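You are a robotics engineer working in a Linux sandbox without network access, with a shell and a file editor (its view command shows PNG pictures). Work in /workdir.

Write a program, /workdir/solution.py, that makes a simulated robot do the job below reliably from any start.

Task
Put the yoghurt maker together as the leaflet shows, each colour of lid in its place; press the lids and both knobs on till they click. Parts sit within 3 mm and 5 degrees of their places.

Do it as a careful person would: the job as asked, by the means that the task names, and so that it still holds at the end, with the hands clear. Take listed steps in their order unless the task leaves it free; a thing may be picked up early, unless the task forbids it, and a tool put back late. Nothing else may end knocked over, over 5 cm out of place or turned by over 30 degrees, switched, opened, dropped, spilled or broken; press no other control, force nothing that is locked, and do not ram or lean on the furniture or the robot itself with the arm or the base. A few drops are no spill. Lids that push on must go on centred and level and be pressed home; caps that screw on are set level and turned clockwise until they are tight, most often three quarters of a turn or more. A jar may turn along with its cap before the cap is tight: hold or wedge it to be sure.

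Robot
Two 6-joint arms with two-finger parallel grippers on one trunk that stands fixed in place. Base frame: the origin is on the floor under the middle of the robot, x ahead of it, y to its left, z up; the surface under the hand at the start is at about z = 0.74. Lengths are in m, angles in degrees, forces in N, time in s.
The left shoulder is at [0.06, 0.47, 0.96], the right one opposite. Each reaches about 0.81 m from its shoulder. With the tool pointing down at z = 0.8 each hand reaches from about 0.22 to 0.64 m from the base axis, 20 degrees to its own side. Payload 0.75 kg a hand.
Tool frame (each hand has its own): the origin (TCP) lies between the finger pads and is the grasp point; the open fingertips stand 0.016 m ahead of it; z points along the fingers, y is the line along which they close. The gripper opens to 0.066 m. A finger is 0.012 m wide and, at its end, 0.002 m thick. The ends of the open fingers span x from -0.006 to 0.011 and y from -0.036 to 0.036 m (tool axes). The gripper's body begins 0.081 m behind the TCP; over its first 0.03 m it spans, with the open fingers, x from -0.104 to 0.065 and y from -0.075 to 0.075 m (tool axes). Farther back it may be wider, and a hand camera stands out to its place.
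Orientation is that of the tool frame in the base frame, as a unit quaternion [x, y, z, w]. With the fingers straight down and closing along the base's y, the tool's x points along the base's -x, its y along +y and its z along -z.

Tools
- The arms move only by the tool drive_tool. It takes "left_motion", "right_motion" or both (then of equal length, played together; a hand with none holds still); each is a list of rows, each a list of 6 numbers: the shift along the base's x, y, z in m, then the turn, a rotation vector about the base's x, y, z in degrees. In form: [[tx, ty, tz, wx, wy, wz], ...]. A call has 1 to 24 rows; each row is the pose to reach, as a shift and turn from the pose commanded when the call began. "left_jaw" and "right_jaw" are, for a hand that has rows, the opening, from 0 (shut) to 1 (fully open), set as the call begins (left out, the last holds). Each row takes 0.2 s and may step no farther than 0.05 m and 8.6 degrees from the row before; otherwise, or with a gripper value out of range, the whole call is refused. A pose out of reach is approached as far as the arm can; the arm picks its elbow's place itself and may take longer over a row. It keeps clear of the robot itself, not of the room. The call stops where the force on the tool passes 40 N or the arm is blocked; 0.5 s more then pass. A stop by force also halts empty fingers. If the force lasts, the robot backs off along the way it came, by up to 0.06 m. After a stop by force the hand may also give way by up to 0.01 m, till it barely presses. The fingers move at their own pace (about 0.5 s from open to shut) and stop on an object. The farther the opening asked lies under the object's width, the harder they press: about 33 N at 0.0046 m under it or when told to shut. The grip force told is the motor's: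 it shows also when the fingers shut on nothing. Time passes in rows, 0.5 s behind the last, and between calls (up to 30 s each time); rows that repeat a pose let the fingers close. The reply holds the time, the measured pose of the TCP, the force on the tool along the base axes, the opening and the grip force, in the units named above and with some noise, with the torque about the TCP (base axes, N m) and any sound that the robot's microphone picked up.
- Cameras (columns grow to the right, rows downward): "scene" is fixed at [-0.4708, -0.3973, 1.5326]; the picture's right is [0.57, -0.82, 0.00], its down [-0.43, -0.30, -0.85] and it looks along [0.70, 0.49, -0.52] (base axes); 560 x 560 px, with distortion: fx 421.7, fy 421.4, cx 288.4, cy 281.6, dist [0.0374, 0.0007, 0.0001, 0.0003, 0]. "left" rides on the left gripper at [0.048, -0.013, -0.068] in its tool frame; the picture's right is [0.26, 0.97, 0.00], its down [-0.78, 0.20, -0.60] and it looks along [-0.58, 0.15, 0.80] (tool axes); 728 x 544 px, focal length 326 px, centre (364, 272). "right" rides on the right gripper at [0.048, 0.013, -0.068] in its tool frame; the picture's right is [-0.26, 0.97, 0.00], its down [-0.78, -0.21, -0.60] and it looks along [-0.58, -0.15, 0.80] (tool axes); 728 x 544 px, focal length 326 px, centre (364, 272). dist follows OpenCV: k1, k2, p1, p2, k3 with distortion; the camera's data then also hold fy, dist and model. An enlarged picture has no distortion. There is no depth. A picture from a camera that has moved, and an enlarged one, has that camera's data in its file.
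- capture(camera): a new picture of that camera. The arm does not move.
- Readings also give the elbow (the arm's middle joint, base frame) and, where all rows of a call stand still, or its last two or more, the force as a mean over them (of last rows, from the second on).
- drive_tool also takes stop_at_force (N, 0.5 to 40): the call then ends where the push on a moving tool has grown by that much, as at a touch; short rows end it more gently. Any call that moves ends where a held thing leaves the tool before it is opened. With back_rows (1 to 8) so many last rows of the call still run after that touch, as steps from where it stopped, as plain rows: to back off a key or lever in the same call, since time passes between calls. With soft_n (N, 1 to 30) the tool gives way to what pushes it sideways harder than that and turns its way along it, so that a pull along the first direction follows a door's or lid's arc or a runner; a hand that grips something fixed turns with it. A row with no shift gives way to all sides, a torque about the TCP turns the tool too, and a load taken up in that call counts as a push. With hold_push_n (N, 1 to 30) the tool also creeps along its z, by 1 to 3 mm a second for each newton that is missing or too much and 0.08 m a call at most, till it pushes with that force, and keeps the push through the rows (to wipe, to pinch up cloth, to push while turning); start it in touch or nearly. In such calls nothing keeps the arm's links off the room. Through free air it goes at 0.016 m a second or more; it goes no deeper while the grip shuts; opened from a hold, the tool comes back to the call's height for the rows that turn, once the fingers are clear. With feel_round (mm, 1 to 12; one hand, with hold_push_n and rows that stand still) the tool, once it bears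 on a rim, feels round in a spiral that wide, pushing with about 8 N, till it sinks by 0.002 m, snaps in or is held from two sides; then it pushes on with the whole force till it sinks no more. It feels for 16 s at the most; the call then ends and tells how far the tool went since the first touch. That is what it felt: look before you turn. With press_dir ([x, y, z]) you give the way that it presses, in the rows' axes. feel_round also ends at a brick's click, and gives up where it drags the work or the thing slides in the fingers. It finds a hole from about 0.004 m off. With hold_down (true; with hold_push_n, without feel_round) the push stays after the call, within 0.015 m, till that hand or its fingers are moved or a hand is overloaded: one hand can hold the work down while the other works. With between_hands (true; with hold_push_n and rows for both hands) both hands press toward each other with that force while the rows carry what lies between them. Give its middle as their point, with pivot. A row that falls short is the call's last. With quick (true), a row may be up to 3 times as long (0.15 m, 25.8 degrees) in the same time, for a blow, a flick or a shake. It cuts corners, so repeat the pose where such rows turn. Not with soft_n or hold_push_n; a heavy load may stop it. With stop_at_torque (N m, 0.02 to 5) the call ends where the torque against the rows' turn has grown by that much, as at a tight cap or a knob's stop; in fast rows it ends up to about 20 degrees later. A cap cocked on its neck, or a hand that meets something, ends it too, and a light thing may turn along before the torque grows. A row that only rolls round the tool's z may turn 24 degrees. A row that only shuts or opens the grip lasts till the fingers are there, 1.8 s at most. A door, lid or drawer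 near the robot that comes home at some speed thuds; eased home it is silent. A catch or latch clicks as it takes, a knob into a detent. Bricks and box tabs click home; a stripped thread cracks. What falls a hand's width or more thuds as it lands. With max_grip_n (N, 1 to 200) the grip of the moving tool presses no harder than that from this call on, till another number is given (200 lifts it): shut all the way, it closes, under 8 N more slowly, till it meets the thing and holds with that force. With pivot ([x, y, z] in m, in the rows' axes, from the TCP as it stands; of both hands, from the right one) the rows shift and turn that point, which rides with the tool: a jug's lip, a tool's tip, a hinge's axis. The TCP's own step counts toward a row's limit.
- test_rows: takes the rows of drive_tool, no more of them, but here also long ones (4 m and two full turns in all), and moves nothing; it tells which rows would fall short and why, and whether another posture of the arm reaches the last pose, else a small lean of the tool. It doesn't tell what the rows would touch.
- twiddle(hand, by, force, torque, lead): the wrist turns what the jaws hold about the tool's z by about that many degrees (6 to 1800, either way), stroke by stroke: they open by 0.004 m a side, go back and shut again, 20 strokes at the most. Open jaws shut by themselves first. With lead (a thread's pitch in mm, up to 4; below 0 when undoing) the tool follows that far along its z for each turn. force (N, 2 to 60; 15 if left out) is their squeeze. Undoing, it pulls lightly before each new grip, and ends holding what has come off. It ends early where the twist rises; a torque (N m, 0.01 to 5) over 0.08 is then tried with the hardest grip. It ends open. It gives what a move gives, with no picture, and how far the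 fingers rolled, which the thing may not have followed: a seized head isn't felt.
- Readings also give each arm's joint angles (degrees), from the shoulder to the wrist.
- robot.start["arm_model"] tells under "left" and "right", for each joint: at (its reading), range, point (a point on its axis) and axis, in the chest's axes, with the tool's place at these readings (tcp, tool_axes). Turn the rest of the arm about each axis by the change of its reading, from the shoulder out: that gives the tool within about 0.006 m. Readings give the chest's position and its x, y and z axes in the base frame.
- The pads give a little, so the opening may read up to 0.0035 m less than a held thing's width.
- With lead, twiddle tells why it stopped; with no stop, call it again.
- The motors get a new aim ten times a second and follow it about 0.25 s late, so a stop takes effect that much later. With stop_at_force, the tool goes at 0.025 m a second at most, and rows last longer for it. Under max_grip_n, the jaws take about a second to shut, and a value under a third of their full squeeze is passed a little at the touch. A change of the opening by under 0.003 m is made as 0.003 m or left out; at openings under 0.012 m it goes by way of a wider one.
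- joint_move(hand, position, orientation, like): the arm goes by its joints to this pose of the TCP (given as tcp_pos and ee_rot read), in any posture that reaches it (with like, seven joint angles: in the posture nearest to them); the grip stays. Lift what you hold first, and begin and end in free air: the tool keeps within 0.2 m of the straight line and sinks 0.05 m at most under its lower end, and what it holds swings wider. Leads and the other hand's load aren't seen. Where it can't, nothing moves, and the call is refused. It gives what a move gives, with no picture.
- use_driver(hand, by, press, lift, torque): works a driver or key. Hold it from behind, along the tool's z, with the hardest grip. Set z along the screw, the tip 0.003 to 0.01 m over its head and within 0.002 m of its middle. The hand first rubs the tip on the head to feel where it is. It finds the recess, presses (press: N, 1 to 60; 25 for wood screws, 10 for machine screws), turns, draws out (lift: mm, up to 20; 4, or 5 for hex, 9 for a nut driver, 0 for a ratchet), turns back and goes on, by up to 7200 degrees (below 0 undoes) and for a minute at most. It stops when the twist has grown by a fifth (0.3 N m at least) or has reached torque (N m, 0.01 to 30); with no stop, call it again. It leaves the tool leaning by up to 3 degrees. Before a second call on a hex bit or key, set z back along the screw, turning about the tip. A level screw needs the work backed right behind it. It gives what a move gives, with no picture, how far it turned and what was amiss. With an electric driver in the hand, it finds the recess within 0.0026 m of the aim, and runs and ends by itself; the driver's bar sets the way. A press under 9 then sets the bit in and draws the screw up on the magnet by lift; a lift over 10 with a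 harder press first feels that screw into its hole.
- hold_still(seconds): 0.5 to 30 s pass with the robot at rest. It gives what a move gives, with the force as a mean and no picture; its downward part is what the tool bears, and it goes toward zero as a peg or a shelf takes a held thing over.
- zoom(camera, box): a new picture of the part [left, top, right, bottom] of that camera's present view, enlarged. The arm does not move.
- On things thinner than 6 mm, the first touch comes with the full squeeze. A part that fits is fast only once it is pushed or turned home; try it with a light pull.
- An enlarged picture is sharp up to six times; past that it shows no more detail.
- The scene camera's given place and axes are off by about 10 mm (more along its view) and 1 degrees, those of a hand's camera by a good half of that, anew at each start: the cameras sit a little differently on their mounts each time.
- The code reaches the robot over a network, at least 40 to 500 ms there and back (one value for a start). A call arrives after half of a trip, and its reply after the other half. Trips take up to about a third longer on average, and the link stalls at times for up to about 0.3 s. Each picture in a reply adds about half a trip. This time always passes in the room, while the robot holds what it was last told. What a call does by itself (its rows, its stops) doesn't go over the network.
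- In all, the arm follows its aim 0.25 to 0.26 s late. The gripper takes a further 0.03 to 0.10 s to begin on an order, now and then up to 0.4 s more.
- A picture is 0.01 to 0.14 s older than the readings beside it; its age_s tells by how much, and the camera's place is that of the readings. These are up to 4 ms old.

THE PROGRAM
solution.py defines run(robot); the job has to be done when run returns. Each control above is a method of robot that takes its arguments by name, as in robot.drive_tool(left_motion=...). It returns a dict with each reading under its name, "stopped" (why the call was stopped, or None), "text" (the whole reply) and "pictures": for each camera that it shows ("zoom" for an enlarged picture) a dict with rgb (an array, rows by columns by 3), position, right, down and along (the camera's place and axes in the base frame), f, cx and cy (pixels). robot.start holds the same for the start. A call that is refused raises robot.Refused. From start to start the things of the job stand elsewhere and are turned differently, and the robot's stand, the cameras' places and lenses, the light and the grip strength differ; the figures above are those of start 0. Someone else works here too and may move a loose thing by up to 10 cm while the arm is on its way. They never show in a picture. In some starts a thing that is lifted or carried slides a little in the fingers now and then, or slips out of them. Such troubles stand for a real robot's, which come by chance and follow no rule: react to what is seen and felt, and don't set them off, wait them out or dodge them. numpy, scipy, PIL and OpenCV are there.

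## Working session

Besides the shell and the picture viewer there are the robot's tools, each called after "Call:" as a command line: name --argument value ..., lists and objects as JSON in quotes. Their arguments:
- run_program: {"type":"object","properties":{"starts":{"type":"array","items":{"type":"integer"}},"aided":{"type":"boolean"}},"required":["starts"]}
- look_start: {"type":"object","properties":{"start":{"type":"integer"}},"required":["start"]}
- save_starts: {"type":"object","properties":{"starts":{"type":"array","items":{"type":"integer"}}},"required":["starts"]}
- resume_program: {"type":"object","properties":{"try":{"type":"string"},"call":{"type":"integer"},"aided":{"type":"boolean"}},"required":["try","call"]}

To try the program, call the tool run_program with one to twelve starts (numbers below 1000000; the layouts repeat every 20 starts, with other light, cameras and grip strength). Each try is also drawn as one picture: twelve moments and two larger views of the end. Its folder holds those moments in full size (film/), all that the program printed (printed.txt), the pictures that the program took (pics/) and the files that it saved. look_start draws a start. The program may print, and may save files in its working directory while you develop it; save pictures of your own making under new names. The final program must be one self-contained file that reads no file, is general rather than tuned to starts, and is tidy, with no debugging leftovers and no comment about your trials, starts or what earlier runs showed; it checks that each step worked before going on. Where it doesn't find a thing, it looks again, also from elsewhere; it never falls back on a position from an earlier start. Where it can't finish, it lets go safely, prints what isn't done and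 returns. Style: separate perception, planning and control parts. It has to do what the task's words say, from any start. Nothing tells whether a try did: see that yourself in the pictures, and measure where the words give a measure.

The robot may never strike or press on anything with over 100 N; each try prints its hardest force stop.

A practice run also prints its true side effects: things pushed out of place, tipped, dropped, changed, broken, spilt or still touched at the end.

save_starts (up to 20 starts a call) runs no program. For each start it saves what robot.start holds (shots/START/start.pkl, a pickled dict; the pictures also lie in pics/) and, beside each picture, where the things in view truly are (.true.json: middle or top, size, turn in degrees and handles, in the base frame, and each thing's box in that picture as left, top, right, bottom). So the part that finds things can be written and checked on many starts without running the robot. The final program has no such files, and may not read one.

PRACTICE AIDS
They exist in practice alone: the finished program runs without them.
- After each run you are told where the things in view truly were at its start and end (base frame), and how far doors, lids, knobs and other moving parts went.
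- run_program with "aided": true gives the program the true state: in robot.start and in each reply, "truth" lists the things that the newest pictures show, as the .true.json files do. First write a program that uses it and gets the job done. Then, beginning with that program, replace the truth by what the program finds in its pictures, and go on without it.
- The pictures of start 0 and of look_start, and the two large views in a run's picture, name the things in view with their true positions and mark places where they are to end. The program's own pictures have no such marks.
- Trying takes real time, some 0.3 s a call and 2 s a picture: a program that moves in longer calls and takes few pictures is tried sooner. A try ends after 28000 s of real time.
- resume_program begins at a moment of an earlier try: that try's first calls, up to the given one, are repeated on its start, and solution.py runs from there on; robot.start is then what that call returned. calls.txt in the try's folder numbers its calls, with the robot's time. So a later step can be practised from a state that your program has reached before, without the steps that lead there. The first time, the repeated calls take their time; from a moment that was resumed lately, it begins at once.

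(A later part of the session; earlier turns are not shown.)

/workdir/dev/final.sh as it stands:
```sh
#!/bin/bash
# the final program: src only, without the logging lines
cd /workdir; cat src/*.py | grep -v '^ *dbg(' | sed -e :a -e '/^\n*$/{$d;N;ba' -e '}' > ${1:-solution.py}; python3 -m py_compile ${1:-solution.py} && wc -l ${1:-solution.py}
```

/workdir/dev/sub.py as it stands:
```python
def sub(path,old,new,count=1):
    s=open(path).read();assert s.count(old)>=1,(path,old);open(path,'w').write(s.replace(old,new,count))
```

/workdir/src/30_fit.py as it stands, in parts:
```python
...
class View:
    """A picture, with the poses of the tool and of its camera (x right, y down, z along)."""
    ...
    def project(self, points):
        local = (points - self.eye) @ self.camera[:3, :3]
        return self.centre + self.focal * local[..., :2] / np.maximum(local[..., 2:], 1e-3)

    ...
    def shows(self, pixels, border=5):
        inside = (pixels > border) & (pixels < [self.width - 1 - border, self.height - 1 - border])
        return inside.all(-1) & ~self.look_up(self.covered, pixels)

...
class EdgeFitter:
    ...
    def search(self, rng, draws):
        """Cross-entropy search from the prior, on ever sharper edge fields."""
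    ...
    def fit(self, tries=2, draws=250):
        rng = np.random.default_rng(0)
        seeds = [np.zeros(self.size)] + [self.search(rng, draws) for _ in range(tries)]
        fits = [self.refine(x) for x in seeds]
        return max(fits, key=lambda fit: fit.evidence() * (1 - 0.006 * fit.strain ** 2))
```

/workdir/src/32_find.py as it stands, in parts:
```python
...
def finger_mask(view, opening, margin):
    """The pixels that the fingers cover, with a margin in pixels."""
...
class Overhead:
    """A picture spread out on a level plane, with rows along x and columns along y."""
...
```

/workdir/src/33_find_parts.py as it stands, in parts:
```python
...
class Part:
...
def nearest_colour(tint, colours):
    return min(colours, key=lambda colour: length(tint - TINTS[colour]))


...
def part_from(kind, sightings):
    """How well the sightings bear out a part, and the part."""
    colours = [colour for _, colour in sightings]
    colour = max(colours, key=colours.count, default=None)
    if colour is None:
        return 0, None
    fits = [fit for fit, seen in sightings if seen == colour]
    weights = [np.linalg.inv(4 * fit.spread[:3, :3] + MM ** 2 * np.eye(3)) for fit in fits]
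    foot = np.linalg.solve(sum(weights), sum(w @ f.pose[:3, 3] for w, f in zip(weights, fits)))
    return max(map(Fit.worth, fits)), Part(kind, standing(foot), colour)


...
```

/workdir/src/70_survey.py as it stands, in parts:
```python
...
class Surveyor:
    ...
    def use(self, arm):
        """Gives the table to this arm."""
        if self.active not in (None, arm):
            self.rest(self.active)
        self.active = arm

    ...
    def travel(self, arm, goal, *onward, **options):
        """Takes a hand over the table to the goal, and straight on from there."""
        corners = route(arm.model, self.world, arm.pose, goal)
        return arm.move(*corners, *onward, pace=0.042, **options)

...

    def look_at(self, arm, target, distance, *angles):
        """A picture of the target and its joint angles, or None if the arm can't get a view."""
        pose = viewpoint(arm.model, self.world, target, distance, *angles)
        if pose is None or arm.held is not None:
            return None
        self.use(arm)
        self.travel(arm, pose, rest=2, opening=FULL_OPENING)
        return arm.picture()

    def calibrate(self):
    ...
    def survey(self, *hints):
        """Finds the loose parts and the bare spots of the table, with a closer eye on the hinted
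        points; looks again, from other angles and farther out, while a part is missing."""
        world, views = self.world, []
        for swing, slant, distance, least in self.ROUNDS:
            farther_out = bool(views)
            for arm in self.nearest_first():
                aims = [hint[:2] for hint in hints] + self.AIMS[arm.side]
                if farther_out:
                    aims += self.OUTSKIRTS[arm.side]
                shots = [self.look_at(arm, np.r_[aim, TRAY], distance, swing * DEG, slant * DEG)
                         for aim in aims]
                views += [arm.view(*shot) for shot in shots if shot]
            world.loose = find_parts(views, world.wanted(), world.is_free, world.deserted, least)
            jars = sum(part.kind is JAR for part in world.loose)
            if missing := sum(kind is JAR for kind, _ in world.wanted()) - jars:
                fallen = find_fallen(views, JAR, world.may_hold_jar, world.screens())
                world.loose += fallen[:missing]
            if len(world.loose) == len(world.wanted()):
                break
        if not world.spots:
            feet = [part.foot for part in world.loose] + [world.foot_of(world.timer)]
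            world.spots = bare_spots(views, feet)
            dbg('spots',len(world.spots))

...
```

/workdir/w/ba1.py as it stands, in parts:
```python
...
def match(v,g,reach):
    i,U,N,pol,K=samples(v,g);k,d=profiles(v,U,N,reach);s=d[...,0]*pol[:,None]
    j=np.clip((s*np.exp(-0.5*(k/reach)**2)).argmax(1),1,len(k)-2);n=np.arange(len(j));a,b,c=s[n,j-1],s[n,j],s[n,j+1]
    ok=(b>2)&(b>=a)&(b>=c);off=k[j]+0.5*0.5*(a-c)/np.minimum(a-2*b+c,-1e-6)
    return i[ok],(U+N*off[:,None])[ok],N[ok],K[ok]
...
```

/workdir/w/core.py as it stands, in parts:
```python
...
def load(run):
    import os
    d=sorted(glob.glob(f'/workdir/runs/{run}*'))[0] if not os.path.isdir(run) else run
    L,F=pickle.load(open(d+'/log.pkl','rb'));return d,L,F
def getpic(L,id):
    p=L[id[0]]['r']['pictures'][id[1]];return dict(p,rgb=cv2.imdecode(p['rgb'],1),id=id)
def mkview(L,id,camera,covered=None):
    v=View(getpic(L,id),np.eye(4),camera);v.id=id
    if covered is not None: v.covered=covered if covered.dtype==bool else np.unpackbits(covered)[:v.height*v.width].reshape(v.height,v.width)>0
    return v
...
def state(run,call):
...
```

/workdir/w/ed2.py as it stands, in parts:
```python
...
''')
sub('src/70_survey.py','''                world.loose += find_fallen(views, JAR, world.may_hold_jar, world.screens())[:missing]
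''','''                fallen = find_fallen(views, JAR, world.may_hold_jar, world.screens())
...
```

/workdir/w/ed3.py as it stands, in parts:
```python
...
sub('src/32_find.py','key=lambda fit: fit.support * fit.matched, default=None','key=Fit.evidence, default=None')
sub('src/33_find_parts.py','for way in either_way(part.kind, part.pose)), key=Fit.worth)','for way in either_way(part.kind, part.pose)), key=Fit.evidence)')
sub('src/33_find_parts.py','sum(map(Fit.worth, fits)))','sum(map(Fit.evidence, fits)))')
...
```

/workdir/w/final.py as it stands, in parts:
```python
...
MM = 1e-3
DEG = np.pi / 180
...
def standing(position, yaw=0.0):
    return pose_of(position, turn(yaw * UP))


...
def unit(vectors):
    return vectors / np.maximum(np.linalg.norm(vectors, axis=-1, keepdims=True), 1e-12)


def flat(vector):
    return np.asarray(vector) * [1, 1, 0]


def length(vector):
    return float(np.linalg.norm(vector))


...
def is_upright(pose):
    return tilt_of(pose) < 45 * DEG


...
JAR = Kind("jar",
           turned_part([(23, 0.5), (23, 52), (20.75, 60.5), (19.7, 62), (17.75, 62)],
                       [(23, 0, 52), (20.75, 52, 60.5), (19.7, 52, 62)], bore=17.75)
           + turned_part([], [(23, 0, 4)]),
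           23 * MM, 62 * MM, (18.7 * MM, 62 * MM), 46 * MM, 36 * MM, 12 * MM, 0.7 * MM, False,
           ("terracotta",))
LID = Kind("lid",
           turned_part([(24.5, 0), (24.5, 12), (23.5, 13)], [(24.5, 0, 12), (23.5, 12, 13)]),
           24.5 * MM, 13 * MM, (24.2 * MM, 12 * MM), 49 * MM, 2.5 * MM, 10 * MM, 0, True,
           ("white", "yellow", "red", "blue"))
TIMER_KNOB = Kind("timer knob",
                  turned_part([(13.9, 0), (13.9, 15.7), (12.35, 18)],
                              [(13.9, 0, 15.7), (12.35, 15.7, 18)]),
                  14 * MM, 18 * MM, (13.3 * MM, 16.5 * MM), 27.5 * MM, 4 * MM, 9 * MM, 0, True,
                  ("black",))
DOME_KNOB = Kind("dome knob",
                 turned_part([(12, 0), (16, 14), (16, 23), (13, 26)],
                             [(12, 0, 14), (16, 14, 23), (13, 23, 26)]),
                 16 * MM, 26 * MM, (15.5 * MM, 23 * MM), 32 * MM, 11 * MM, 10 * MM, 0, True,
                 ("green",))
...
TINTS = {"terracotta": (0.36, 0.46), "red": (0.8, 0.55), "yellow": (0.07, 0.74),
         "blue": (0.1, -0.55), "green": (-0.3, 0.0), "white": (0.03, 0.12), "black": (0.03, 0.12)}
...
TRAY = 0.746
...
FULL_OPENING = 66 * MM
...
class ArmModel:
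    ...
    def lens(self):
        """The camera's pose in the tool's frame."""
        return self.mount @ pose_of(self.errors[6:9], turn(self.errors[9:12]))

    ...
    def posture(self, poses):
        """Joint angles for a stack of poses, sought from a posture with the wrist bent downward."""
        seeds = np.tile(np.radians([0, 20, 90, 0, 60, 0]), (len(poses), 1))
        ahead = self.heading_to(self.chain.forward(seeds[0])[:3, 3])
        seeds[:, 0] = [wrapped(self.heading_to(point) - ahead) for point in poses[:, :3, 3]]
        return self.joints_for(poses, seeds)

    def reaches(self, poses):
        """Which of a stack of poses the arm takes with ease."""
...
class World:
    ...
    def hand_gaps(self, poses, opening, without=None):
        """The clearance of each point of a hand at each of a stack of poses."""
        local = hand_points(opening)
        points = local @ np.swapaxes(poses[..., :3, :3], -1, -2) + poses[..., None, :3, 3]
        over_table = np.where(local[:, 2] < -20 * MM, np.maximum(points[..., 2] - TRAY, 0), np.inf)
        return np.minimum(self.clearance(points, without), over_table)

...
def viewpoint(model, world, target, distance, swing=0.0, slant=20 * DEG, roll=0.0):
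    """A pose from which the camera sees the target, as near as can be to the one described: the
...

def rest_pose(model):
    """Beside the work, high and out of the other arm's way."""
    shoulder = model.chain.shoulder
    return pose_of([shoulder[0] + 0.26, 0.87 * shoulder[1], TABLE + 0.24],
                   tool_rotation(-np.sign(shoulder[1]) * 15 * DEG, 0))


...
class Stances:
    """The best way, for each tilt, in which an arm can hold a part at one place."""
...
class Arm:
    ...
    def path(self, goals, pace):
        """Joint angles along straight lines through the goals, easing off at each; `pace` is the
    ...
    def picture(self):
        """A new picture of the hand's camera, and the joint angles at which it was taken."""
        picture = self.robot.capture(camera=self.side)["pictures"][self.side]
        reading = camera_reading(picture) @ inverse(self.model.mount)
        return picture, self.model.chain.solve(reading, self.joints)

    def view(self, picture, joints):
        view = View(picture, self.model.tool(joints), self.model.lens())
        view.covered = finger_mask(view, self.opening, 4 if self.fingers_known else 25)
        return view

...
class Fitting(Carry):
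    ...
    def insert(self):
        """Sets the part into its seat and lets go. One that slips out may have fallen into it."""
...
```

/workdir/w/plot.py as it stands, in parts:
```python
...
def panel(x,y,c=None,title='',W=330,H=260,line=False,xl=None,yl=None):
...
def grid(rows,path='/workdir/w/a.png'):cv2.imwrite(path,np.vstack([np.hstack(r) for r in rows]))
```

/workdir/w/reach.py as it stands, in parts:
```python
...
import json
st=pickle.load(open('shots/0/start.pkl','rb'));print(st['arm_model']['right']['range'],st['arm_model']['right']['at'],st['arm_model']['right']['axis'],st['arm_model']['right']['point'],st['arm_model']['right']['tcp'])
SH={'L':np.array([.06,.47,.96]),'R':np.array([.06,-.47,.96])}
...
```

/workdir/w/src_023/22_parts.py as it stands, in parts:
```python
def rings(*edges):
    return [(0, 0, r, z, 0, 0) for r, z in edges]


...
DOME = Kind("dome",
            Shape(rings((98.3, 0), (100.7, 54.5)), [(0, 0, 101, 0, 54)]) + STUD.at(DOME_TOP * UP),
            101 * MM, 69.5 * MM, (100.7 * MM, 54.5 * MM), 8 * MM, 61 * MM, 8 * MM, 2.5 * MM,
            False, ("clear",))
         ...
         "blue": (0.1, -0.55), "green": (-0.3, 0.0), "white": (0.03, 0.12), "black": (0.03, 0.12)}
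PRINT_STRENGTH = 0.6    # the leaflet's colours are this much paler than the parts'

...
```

```bash
cd /workdir && cat > w/t2.py <<'EOF'
exec(open('w/core.py').read())
from plot import panel,grid
import collections
R=pickle.load(open('w/tints.pkl','rb'))
def P(kind,face,title):
    r=[x for x in R if x[3]==kind and x[4]==face]
    c=[1 if x[5]=='false' else -1 if x[6]=='close' else 0 for x in r]
    o=np.argsort(np.abs(c),kind='stable')
    return panel(np.array([x[9] for x in r])[o],np.array([x[10] for x in r])[o],np.array(c)[o],title,W=520,H=480,xl=(-.5,1.05),yl=(-.8,1))
grid([[P('lid','top','lid: blue false, red close'),P('jar','mouth','jar mouth'),P('jar','wall','jar wall')],[P('dome knob','top','dome knob'),P('timer knob','top','timer'),P('timer knob','top','timer')]])
C=collections.Counter()
for x in R:
    k={k.name:k for k in (JAR,LID,TIMER_KNOB,DOME_KNOB)}[x[3]]
    C[x[3],x[4],x[5],x[6],nearest_colour(np.array(x[9:11]),[*k.colours,*TINTS])]+=1
for k in sorted(C):print(k,C[k])
EOF
rm -f w/a.png; python3 w/t2.py
```

```text
('dome knob', 'top', 'false', 'survey', 'terracotta') 10
('dome knob', 'top', 'false', 'survey', 'white') 63
('dome knob', 'top', 'green', 'close', 'green') 53
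('dome knob', 'top', 'green', 'survey', 'green') 217
('dome knob', 'top', 'green', 'survey', 'white') 4
('jar', 'mouth', 'false', 'survey', 'blue') 29
('jar', 'mouth', 'false', 'survey', 'red') 14
('jar', 'mouth', 'false', 'survey', 'terracotta') 8
('jar', 'mouth', 'false', 'survey', 'white') 10
('jar', 'mouth', 'false', 'survey', 'yellow') 15
('jar', 'mouth', 'terracotta', 'close', 'terracotta') 408
('jar', 'mouth', 'terracotta', 'survey', 'terracotta') 1297
('jar', 'mouth', 'terracotta', 'survey', 'white') 23
('jar', 'wall', 'false', 'survey', 'terracotta') 4
('jar', 'wall', 'false', 'survey', 'white') 71
('jar', 'wall', 'false', 'survey', 'yellow') 1
('jar', 'wall', 'terracotta', 'close', 'terracotta') 196
('jar', 'wall', 'terracotta', 'close', 'white') 212
('jar', 'wall', 'terracotta', 'survey', 'terracotta') 983
('jar', 'wall', 'terracotta', 'survey', 'white') 317
('lid', 'top', 'blue', 'close', 'blue') 103
('lid', 'top', 'blue', 'survey', 'blue') 116
('lid', 'top', 'false', 'survey', 'blue') 4
('lid', 'top', 'false', 'survey', 'green') 1
('lid', 'top', 'false', 'survey', 'red') 2
('lid', 'top', 'false', 'survey', 'terracotta') 171
('lid', 'top', 'false', 'survey', 'white') 11
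('lid', 'top', 'false', 'survey', 'yellow') 2
('lid', 'top', 'red', 'close', 'red') 106
('lid', 'top', 'red', 'survey', 'red') 196
('lid', 'top', 'red', 'survey', 'terracotta') 30
('lid', 'top', 'white', 'close', 'white') 55
('lid', 'top', 'white', 'survey', 'white') 112
('lid', 'top', 'yellow', 'close', 'yellow') 119
('lid', 'top', 'yellow', 'survey', 'yellow') 210
('timer knob', 'top', 'black', 'close', 'black') 43
('timer knob', 'top', 'black', 'survey', 'black') 84
('timer knob', 'top', 'false', 'survey', 'black') 9
('timer knob', 'top', 'false', 'survey', 'blue') 1
('timer knob', 'top', 'false', 'survey', 'green') 114
('timer knob', 'top', 'false', 'survey', 'terracotta') 2
```

View /workdir/w/a.png

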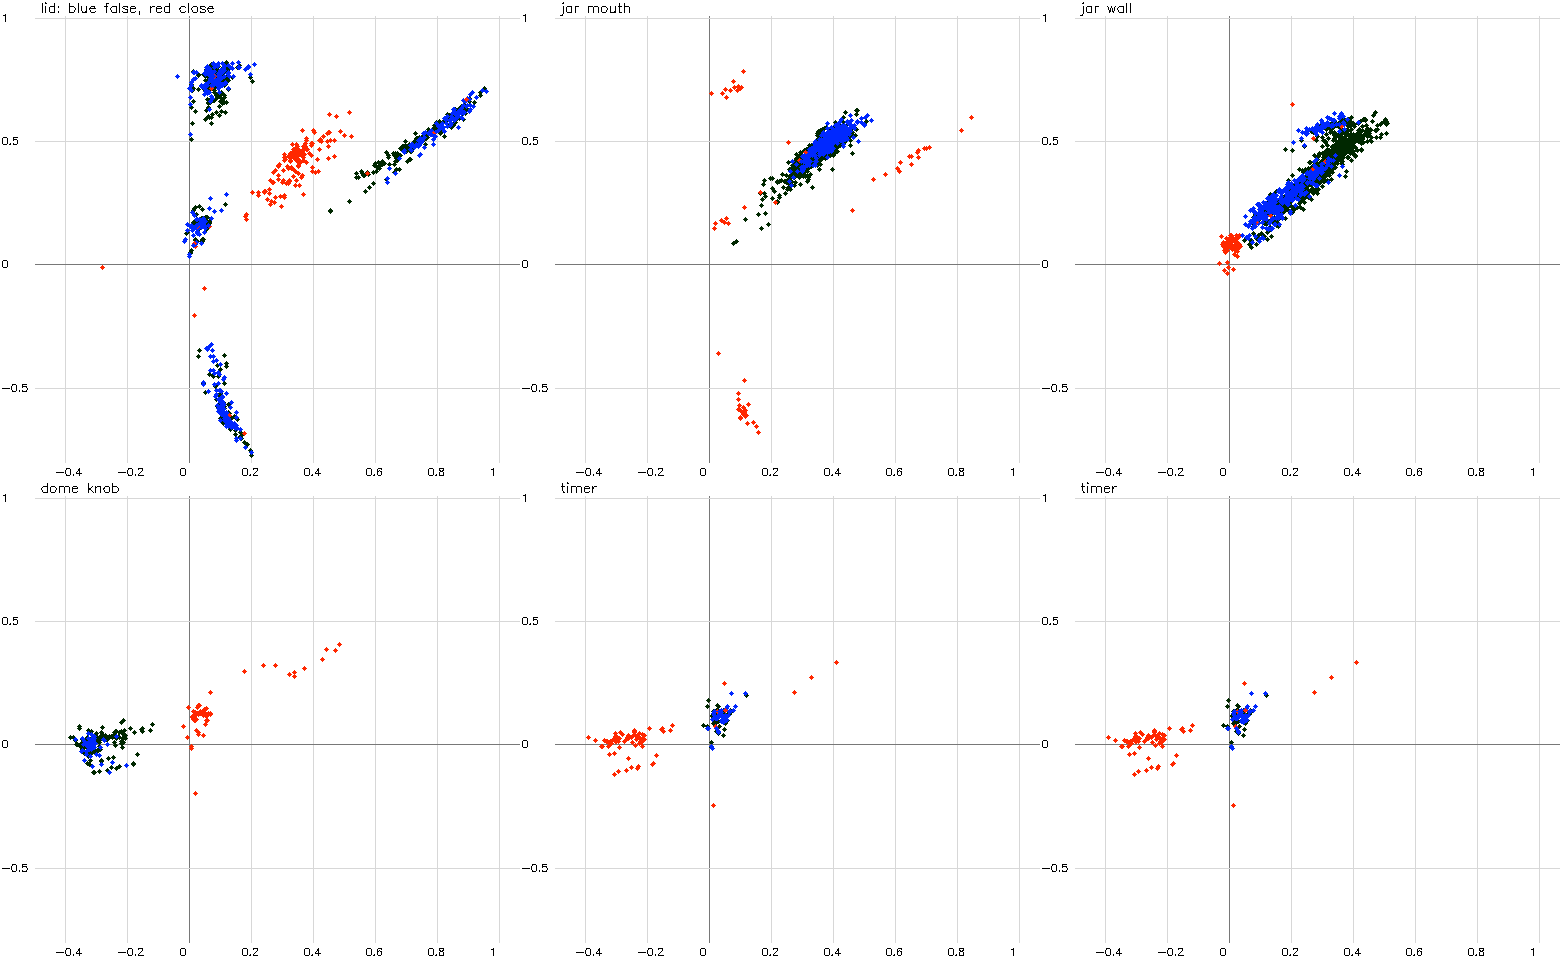

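```bash
cd /workdir && cat > w/ed4.py <<'EOF'
import sys; sys.path.insert(0,'dev')
from sub import sub
sub('src/22_parts.py','''PRINT_STRENGTH =''','''# How far the reflection of a lamp may take each of them.
GLARE = {"terracotta": (0.28, 0.36), "red": (0.52, 0.29), "yellow": (0.05, 0.58),
         "blue": (0.07, -0.38), "green": (-0.22, 0.03), "white": (0.09, 0.22), "black": (0.09, 0.22)}
PRINT_STRENGTH =''')
sub('src/22_parts.py','''"green": (-0.22, 0.03), "white": (0.09, 0.22), "black": (0.09, 0.22)}''','''"green": (-0.22, 0.03), "white": (0.1, 0.2), "black": (0.1, 0.2)}''')
sub('src/33_find_parts.py','''    return min(colours, key=lambda colour: length(tint - TINTS[colour]))
''','''    def distance(colour):
        return min(length(tint - shade) for shade in np.linspace(TINTS[colour], GLARE[colour], 5))

    return min(colours, key=distance)
''')
EOF
python3 w/ed4.py; python3 w/t2.py; cat > w/t3.py <<'EOF'
exec(open('w/core.py').read())
import re,collections
KIND={k.name:k for k in (JAR,LID,TIMER_KNOB,DOME_KNOB,DOME)}
rows=[]
for run in sorted(glob.glob('runs/0[12][0-9]_*')):
    if not re.search(r'/(019|02[1-4])_',run):continue
    parts=[]
    for l in open(run+'/log.txt'):
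        m=re.match(r'\[ *(\d+) .*?\] part (jar|lid|timer knob|dome knob|dome) (\w+) \[(.*)\] (\S+)',l)
        if m:parts.append((int(m[1]),m[2],m[3],np.array(m[4].split(),float)*MM,float(m[5])))
    d,L,F=load(run);by=collections.defaultdict(list)
    for f in F:by[f['n']].append(f)
    for n,name,c,p,w in parts:
        k=KIND[name]
        fs=[f for f in by[n] if f['shape']['rings'].shape==k.shape.rings.shape and np.allclose(f['shape']['rings'],k.shape.rings) and is_upright(f['expected']) and length(flat(f['expected'][:3,3]-p))<9*MM]
        fs.sort(key=lambda f:length(f['camera'][:3,3]-p))
        g=[f['fit']['support']>=.4 and f['fit']['matched']>=20 for f in fs]
        rows.append((run[5:],n,name,(p/MM).round().tolist(),w,len(fs),sum(g),''.join('x' if x else '.' for x in g),max([f['fit']['matched'] for f,x in zip(fs,g) if x],default=0)))
    del L,F
print(len(rows))
for r in sorted(rows,key=lambda r:r[6]/max(r[5],1))[:32]:print(*r)
EOF
python3 w/t3.py
```

```text
('dome knob', 'top', 'false', 'survey', 'blue') 1
('dome knob', 'top', 'false', 'survey', 'red') 3
('dome knob', 'top', 'false', 'survey', 'terracotta') 8
('dome knob', 'top', 'false', 'survey', 'white') 61
('dome knob', 'top', 'green', 'close', 'green') 53
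('dome knob', 'top', 'green', 'survey', 'green') 221
('jar', 'mouth', 'false', 'survey', 'blue') 29
('jar', 'mouth', 'false', 'survey', 'red') 18
('jar', 'mouth', 'false', 'survey', 'terracotta') 4
('jar', 'mouth', 'false', 'survey', 'white') 10
('jar', 'mouth', 'false', 'survey', 'yellow') 15
('jar', 'mouth', 'terracotta', 'close', 'terracotta') 408
('jar', 'mouth', 'terracotta', 'survey', 'terracotta') 1300
('jar', 'mouth', 'terracotta', 'survey', 'white') 20
('jar', 'wall', 'false', 'survey', 'terracotta') 4
('jar', 'wall', 'false', 'survey', 'white') 71
('jar', 'wall', 'false', 'survey', 'yellow') 1
('jar', 'wall', 'terracotta', 'close', 'terracotta') 209
('jar', 'wall', 'terracotta', 'close', 'white') 199
('jar', 'wall', 'terracotta', 'survey', 'terracotta') 997
('jar', 'wall', 'terracotta', 'survey', 'white') 303
('lid', 'top', 'blue', 'close', 'blue') 103
('lid', 'top', 'blue', 'survey', 'blue') 116
('lid', 'top', 'false', 'survey', 'blue') 5
('lid', 'top', 'false', 'survey', 'green') 1
('lid', 'top', 'false', 'survey', 'red') 4
('lid', 'top', 'false', 'survey', 'terracotta') 169
('lid', 'top', 'false', 'survey', 'white') 10
('lid', 'top', 'false', 'survey', 'yellow') 2
('lid', 'top', 'red', 'close', 'red') 106
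('lid', 'top', 'red', 'survey', 'red') 226
('lid', 'top', 'white', 'close', 'white') 55
('lid', 'top', 'white', 'survey', 'white') 112
('lid', 'top', 'yellow', 'close', 'yellow') 119
('lid', 'top', 'yellow', 'survey', 'yellow') 210
('timer knob', 'top', 'black', 'close', 'black') 43
('timer knob', 'top', 'black', 'survey', 'black') 84
('timer knob', 'top', 'false', 'survey', 'black') 4
('timer knob', 'top', 'false', 'survey', 'blue') 1
('timer knob', 'top', 'false', 'survey', 'green') 118
('timer knob', 'top', 'false', 'survey', 'terracotta') 3
2937
019_start13 854 lid [534.0, -146.0, 744.0] 0.72 6 1 .....x 37
019_start13 984 lid [535.0, -144.0, 744.0] 0.75 6 1 .....x 39
019_start13 1114 lid [534.0, -146.0, 744.0] 0.72 6 1 .....x 37
019_start13 1309 lid [533.0, -145.0, 744.0] 0.77 6 1 .....x 40
019_start13 1531 lid [534.0, -145.0, 744.0] 0.71 6 1 .....x 37
024_start18 209 jar [286.0, -565.0, 737.0] 0.48 3 1 ..x 24
019_start16 58 jar [539.0, -360.0, 745.0] 0.64 2 1 x. 96
019_start16 192 jar [538.0, -360.0, 746.0] 0.65 2 1 x. 90
021_start33 58 jar [532.0, -360.0, 746.0] 0.59 2 1 x. 106
021_start35 100 lid [275.0, -359.0, 747.0] 0.68 2 1 x. 78
022_start26 333 lid [337.0, -360.0, 746.0] 0.6 2 1 x. 71
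024_start2 58 jar [470.0, -360.0, 745.0] 0.84 2 1 x. 169
024_start2 58 jar [540.0, -359.0, 745.0] 0.57 2 1 x. 103
024_start4 739 jar [298.0, -562.0, 736.0] 0.39 2 1 .x 20
019_start13 327 jar [463.0, -290.0, 746.0] 0.82 3 2 xx. 166
023_start15 643 jar [745.0, -218.0, 743.0] 0.57 6 4 xxxx.. 79
023_start7 536 jar [799.0, -316.0, 741.0] 0.46 6 4 ..xxxx 34
024_start16 267 jar [468.0, -360.0, 746.0] 0.81 3 2 xx. 163
024_start9 58 timer knob [381.0, -98.0, 745.0] 0.74 3 2 xx. 52
024_start9 58 lid [452.0, -308.0, 746.0] 0.68 3 2 xx. 69
024_start9 361 timer knob [381.0, -99.0, 745.0] 0.73 3 2 xx. 49
023_start15 544 jar [747.0, -217.0, 742.0] 0.63 10 7 xxxxx.x.x. 100
019_start13 58 jar [462.0, -290.0, 746.0] 0.83 4 3 xxx. 169
019_start13 137 jar [463.0, -290.0, 746.0] 0.82 4 3 xxx. 165
019_start15 100 lid [345.0, -359.0, 746.0] 0.74 4 3 xxx. 78
019_start15 270 lid [346.0, -359.0, 746.0] 0.76 4 3 xxx. 77
019_start15 340 lid [345.0, -359.0, 746.0] 0.74 4 3 xxx. 77
019_start15 428 lid [345.0, -359.0, 746.0] 0.74 4 3 xxx. 75
019_start15 498 lid [345.0, -359.0, 746.0] 0.73 4 3 xxx. 76
021_start33 79 jar [533.0, -361.0, 746.0] 0.8 4 3 xxx. 178
021_start35 100 lid [275.0, -289.0, 746.0] 0.62 4 3 xxx. 75
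022_start24 58 jar [522.0, -288.0, 745.0] 0.78 4 3 xxx. 138
```

```bash
cd /workdir && cat > w/ed5.py <<'EOF'
import sys; sys.path.insert(0,'dev')
from sub import sub
sub('src/33_find_parts.py','''    if colour is None:
        return 0, None
    fits = [fit for fit, seen in sightings if seen == colour]
''','''    fits = [fit for fit, seen in sightings if seen == colour]
    if colour is None or sum(fit.matched for fit in fits) < 42:
        return 0, None
''')
EOF
python3 w/ed5.py; cat > w/t4.py <<'EOF'
exec(open('w/core.py').read())
d,L,F=load('024_start18')
cov={};cam={}
for f in F:
    if f['covered'] is not None:cov[f['id']]=f['covered']
    if f['id']:cam[f['id']]=f['camera']
ims=[]
G=Overhead.GRID[::4,::4];pts=np.dstack([G,np.full(G.shape[:2],.758)])
for hi in(130,169,209):
    cnt=np.zeros(G.shape[:2])
    for id in cam:
        if 106<id[0]<=hi:
            v=mkview(L,id,cam[id],cov[id])
            ok=v.shows(v.project(pts),20)&(np.linalg.norm(pts-v.eye,axis=2)<.5)&(unit(v.eye-pts)[...,2]>.5)
            cnt+=ok
    im=cv2.applyColorMap((np.clip(cnt,0,4)*63).astype(np.uint8),cv2.COLORMAP_VIRIDIS)
    im=cv2.resize(im,None,fx=3,fy=3,interpolation=cv2.INTER_NEAREST)[::-1,::-1].copy()
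    H,W=im.shape[:2]
    for x in np.arange(.2,.9,.1):r=int(H-(x-.14)/.002);cv2.line(im,(0,r),(W,r),(200,200,200));cv2.putText(im,f'{x:.1f}',(0,r),0,.4,(0,0,255))
    for y in np.arange(-.6,.61,.2):c=int(W-(y+.68)/.002);cv2.line(im,(c,0),(c,H),(200,200,200));cv2.putText(im,f'{y:.1f}',(c,12),0,.4,(0,0,255))
    ims.append(im)
cv2.imwrite('w/a.png',np.vstack(ims))
EOF
rm -f w/a.png; python3 w/t4.py
```

```text
(no output)
```

View /workdir/w/a.png

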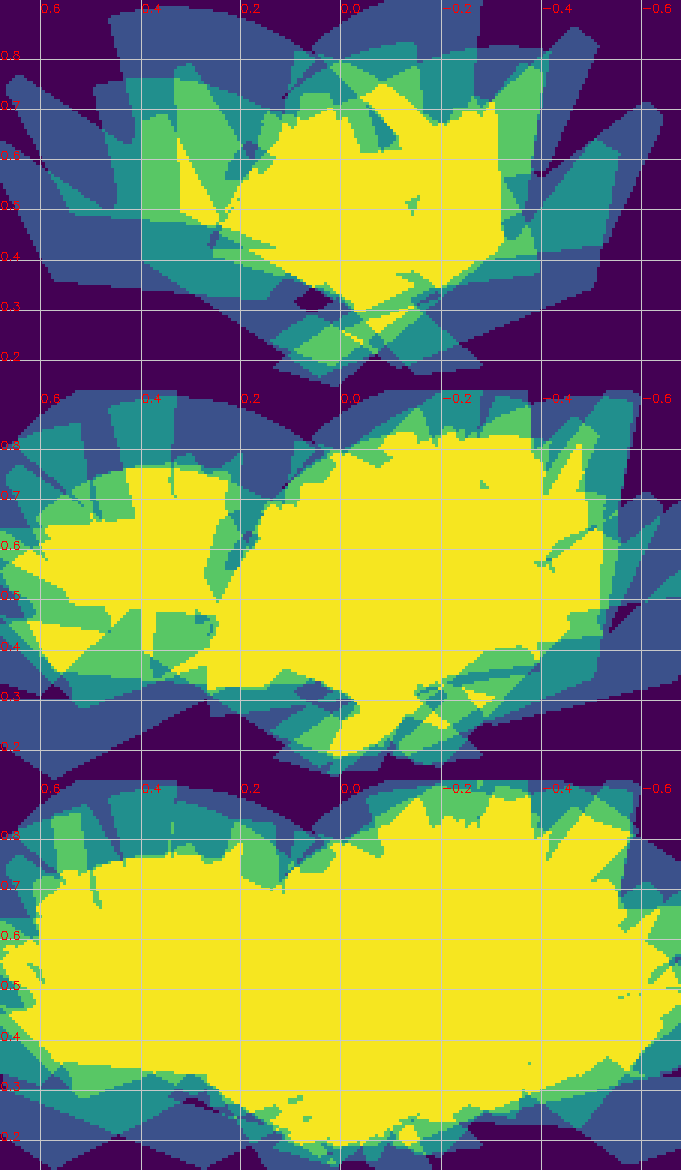

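```bash
cd /workdir && cat > w/t5.py <<'EOF'
exec(open('w/core.py').read())
A=state('024_start18',58);w=A.world
pic=pickle.load(open('shots/0/start.pkl','rb'))['pictures']['right']
G=Overhead.GRID[::4,::4];pts=np.dstack([G,np.full(G.shape[:2],.758)])
cnt=np.zeros(G.shape[:2])
for m in A.arms:
    v=View(pic,rest_pose(m),m.lens());v.covered=finger_mask(v,FULL_OPENING,4)
    cnt+=v.shows(v.project(pts),20)&(np.linalg.norm(pts-v.eye,axis=2)<.5)&(unit(v.eye-pts)[...,2]>.5)
w.loose=[];can=np.zeros(G.shape[:2])
def pan(cnt):
    im=cv2.applyColorMap((np.clip(cnt,0,4)*63).astype(np.uint8),cv2.COLORMAP_VIRIDIS)
    im=cv2.resize(im,None,fx=3,fy=3,interpolation=cv2.INTER_NEAREST)[::-1,::-1].copy()
    H,W=im.shape[:2]
    for x in np.arange(.2,.9,.1):r=int(H-(x-.14)/.002);cv2.line(im,(0,r),(W,r),(200,200,200));cv2.putText(im,f'{x:.1f}',(0,r),0,.4,(0,0,255))
    for y in np.arange(-.6,.61,.2):c=int(W-(y+.68)/.002);cv2.line(im,(c,0),(c,H),(200,200,200));cv2.putText(im,f'{y:.1f}',(c,12),0,.4,(0,0,255))
    return im
m=list(A.arms)[1]
for i in range(8,36,3):
    for j in range(20,90,3):
        foot=np.r_[G[i,j],TRAY];c=Stances(m,w,LID,foot,Part(LID,standing(foot),'')).costs.min()
        can[i-1:i+2,j-1:j+2]=4 if c<1.5 else 2.5 if c<np.inf else 1
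cv2.imwrite('w/a.png',np.vstack([pan(cnt*2),pan(can)]))
EOF
rm -f w/a.png; python3 w/t5.py; cat > w/t6.py <<'EOF'
import glob,re,numpy as np
for run in sorted(glob.glob('runs/0[12][0-9]_*')):
    try:L=open(run+'/log.txt').read().split('\n')
    except:continue
    for i,l in enumerate(L):
        if 'TROUBLE' in l and 'has gone' in l:
            j=max(k for k in range(i) if '=====' in L[k])
            print(run[5:],l[15:50],'|',re.sub(r'.*===== ','',L[j])[:70],'|',[x[25:70] for x in L[j:i+3] if 'truth' in x][:1])
EOF
python3 w/t6.py | cut -c1-210 | head -50
```

```text
016_start0 ROUBLE the timer knob has gone from | timer knob right tilt 12.00 from [ 329.56 -101.12  744.69] spot None | []
017_start3 ROUBLE the lid has gone from its pl | yellow lid on jar 2 left tilt 12.00 from [ 281.3  -100.48  744.1 ] spo | [' jar lid [ 343. -104.  752.] tilt 0 yaw -166.']
018_start1 ROUBLE the lid has gone from its pl | yellow lid on jar 4 right tilt 24.00 from [ 278.77 -238.24  746.62] sp | [' jar lid [ 301. -310.  752.] tilt 0 yaw -173.']
018_start12 ROUBLE the jar has gone from its pl | jar 1 left tilt 8.00 from [348.44 -19.56 738.18] spot None | [' stoneware jar [270.  28. 771.] tilt 0 yaw -1']
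018_start5 ROUBLE the jar has gone from its pl | jar 1 right tilt 28.00 from [ 515.66 -347.06  745.03] spot None | [' stoneware jar [ 504. -257.  777.] tilt 0 yaw']
019_start13 ROUBLE the jar has gone from its pl | jar 4 terracotta right tilt 0.00 from [ 310.99 -237.43  743.51] spot [ | []
019_start14 ROUBLE the jar has gone from its pl | jar 1 terracotta right tilt 4.00 from [ 585.48 -265.64  744.63] spot [ | [' stoneware jar [ 536. -263.  777.] tilt 0 yaw']
019_start15 ROUBLE the jar has gone from its pl | jar 6 terracotta right tilt 4.00 from [ 415.06 -218.95  745.48] spot N | []
019_start15 ROUBLE the jar has gone from its pl | jar 6 terracotta right tilt 4.00 from [ 415.31 -218.8   745.14] spot N | []
019_start15 ROUBLE the jar has gone from its pl | jar 5 terracotta right tilt 4.00 from [ 484.9  -218.24  745.43] spot N | [' stoneware jar [ 472. -165.  777.] tilt 0 yaw']
019_start15 ROUBLE the jar has gone from its pl | jar 5 terracotta right tilt 4.00 from [ 462.58 -152.2   745.95] spot N | []
019_start17 ROUBLE the lid has gone from its pl | lid of jar 2 yellow left tilt 20.00 from [404.76 -71.33 745.62] spot N | [' jar lid [346.   6. 752.] tilt 0 yaw -176.00']
021_start20 ROUBLE the jar has gone from its pl | jar 5 terracotta right tilt 16.00 from [ 538.14 -311.06  746.14] spot  | [' stoneware jar [ 476. -311.  777.] tilt 0 yaw']
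021_start22 ROUBLE the jar has gone from its pl | jar 2 terracotta right tilt 0.00 from [ 469.28 -219.6   745.4 ] spot [ | [' stoneware jar [ 455. -194.  777.] tilt 0 yaw']
021_start33 ROUBLE the jar has gone from its pl | jar 3 terracotta left tilt 4.00 from [304.14 -50.14 740.  ] spot None | [' stoneware jar [355. -72. 771.] tilt 0 yaw -1']
021_start35 ROUBLE the jar has gone from its pl | jar 3 terracotta left tilt 4.00 from [259.15 -64.17 740.  ] spot None | [' stoneware jar [236. -20. 771.] tilt 0 yaw -1']
021_start37 ROUBLE the lid has gone from its pl | lid of jar 2 yellow left tilt 20.00 from [405.11 -71.85 746.77] spot N | [' jar lid [493. -55. 752.] tilt 0 yaw -179.00']
022_start25 ROUBLE the lid has gone from its pl | lid of jar 3 red right tilt 0.00 from [ 377.05 -273.51  745.27] spot [ | [' jar lid [ 438. -259.  752.] tilt 0 yaw -176.']
022_start26 ROUBLE the jar has gone from its pl | jar 3 terracotta left tilt 4.00 from [319.36 -49.22 740.  ] spot None | [' stoneware jar [296.  11. 771.] tilt 0 yaw -1']
022_start31 ROUBLE the jar has gone from its pl | jar 4 terracotta right tilt 0.00 from [ 538.3  -317.36  744.89] spot [ | [' stoneware jar [ 507. -256.  777.] tilt 0 yaw']
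023_start12 ROUBLE the jar has gone from its pl | jar 1 terracotta right tilt 0.00 from [ 533.45 -310.99  744.27] spot [ | [' stoneware jar [ 519. -238.  777.] tilt 0 yaw']
023_start4 ROUBLE the jar has gone from its pl | jar 3 terracotta right tilt TURN from [363.17  46.99 771.3 ] spot [ 0. | []
023_start4 ROUBLE the jar has gone from its pl | jar 3 terracotta left tilt TURN from [251.43  46.96 756.2 ] spot [ 0.3 | []
023_start4 ROUBLE the jar has gone from its pl | jar 3 terracotta right tilt TURN from [364.19  63.29 770.19] spot [ 0. | []
023_start4 ROUBLE the jar has gone from its pl | jar 4 terracotta right tilt TURN from [362.71  53.81 773.73] spot [ 0. | []
023_start4 ROUBLE the jar has gone from its pl | jar 4 terracotta right tilt TURN from [251.31  50.64 755.2 ] spot [ 0. | []
024_start18 ROUBLE the jar has gone from its pl | jar 2 terracotta right tilt 0.00 from [ 286.06 -564.93  736.57] spot [ | []
024_start18 ROUBLE the jar has gone from its pl | jar 2 terracotta left tilt 24.00 from [320.2  -79.47 740.  ] spot None | [' stoneware jar [277. -42. 771.] tilt 0 yaw 97']
024_start2 ROUBLE the jar has gone from its pl | jar 5 terracotta right tilt 8.00 from [ 540.06 -218.77  744.27] spot N | [' stoneware jar [ 457. -215.  777.] tilt 0 yaw']
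024_start4 ROUBLE the jar has gone from its pl | jar 4 terracotta right tilt 0.00 from [ 298.32 -561.93  735.59] spot [ | []
024_start9 ROUBLE the jar has gone from its pl | LAY right [ 591.69 -167.43  745.14] [485.97  -6.38 763.  ] 177.44 | [' stoneware jar [ 522. -152.  777.] tilt 0 yaw']
```

View /workdir/w/a.png

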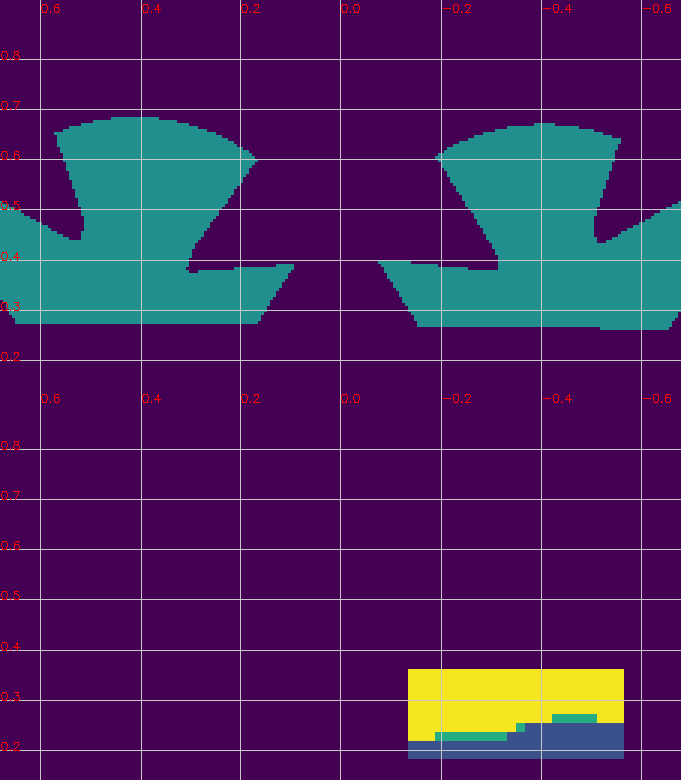

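```bash
cd /workdir && cat > w/ed6.py <<'EOF'
import sys; sys.path.insert(0,'dev')
from sub import sub
sub('src/45_plan.py','def rest_pose(model):','def rest_pose(model, tilt=0.0):')
sub('src/45_plan.py','* 15 * DEG, 0))','* 15 * DEG, tilt))')
sub('src/70_survey.py','''    def look_at(self, arm, target, distance, *angles):
        """A picture of the target and its joint angles, or None if the arm can't get a view."""
        pose = viewpoint(arm.model, self.world, target, distance, *angles)
        if pose is None or arm.held is not None:
            return None
        self.use(arm)
        self.travel(arm, pose, rest=2, opening=FULL_OPENING)
        return arm.picture()
''','''    def look_from(self, arm, pose):
        """A picture and its joint angles, or None if there is no pose or the hand is not free."""
        if pose is None or arm.held is not None:
            return None
        self.use(arm)
        self.travel(arm, pose, rest=2, opening=FULL_OPENING)
        return arm.picture()

    def look_at(self, arm, target, distance, *angles):
        return self.look_from(arm, viewpoint(arm.model, self.world, target, distance, *angles))
''')
sub('src/70_survey.py','''                         for aim in aims]
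''','''                         for aim in aims]
                shots.append(self.look_from(arm, rest_pose(arm.model, -10 * DEG)))
''')
EOF
python3 w/ed6.py; cat > w/t7.py <<'EOF'
exec(open('w/core.py').read())
A=state('024_start18',58);w=A.world
for m in A.arms:
    p=rest_pose(m,-10*DEG)[None];print(m.reaches(p),m.posture(p)/DEG,m.chain.limits.T/DEG,w.hand_gaps(p,FULL_OPENING).min())
EOF
python3 w/t7.py; dev/final.sh w/final.py; awk 'length>100{print FILENAME": "FNR": "length}' w/final.py; dev/build.sh
```

```text
[ True] [[ 14.13  -8.24 115.66  -3.02  83.1   -1.35]] [[-175. -104.    2. -175. -105. -175.]
 [ 175.   70.  178.  175.  126.  175.]] 0.1672022256869393
[ True] [[ 14.64  -8.32 115.61  -2.24  81.42   1.41]] [[-175. -104.    2. -175. -105. -175.]
 [ 175.   70.  178.  175.  126.  175.]] 0.16695462075925852
2320 w/final.py
2420 solution.py
```

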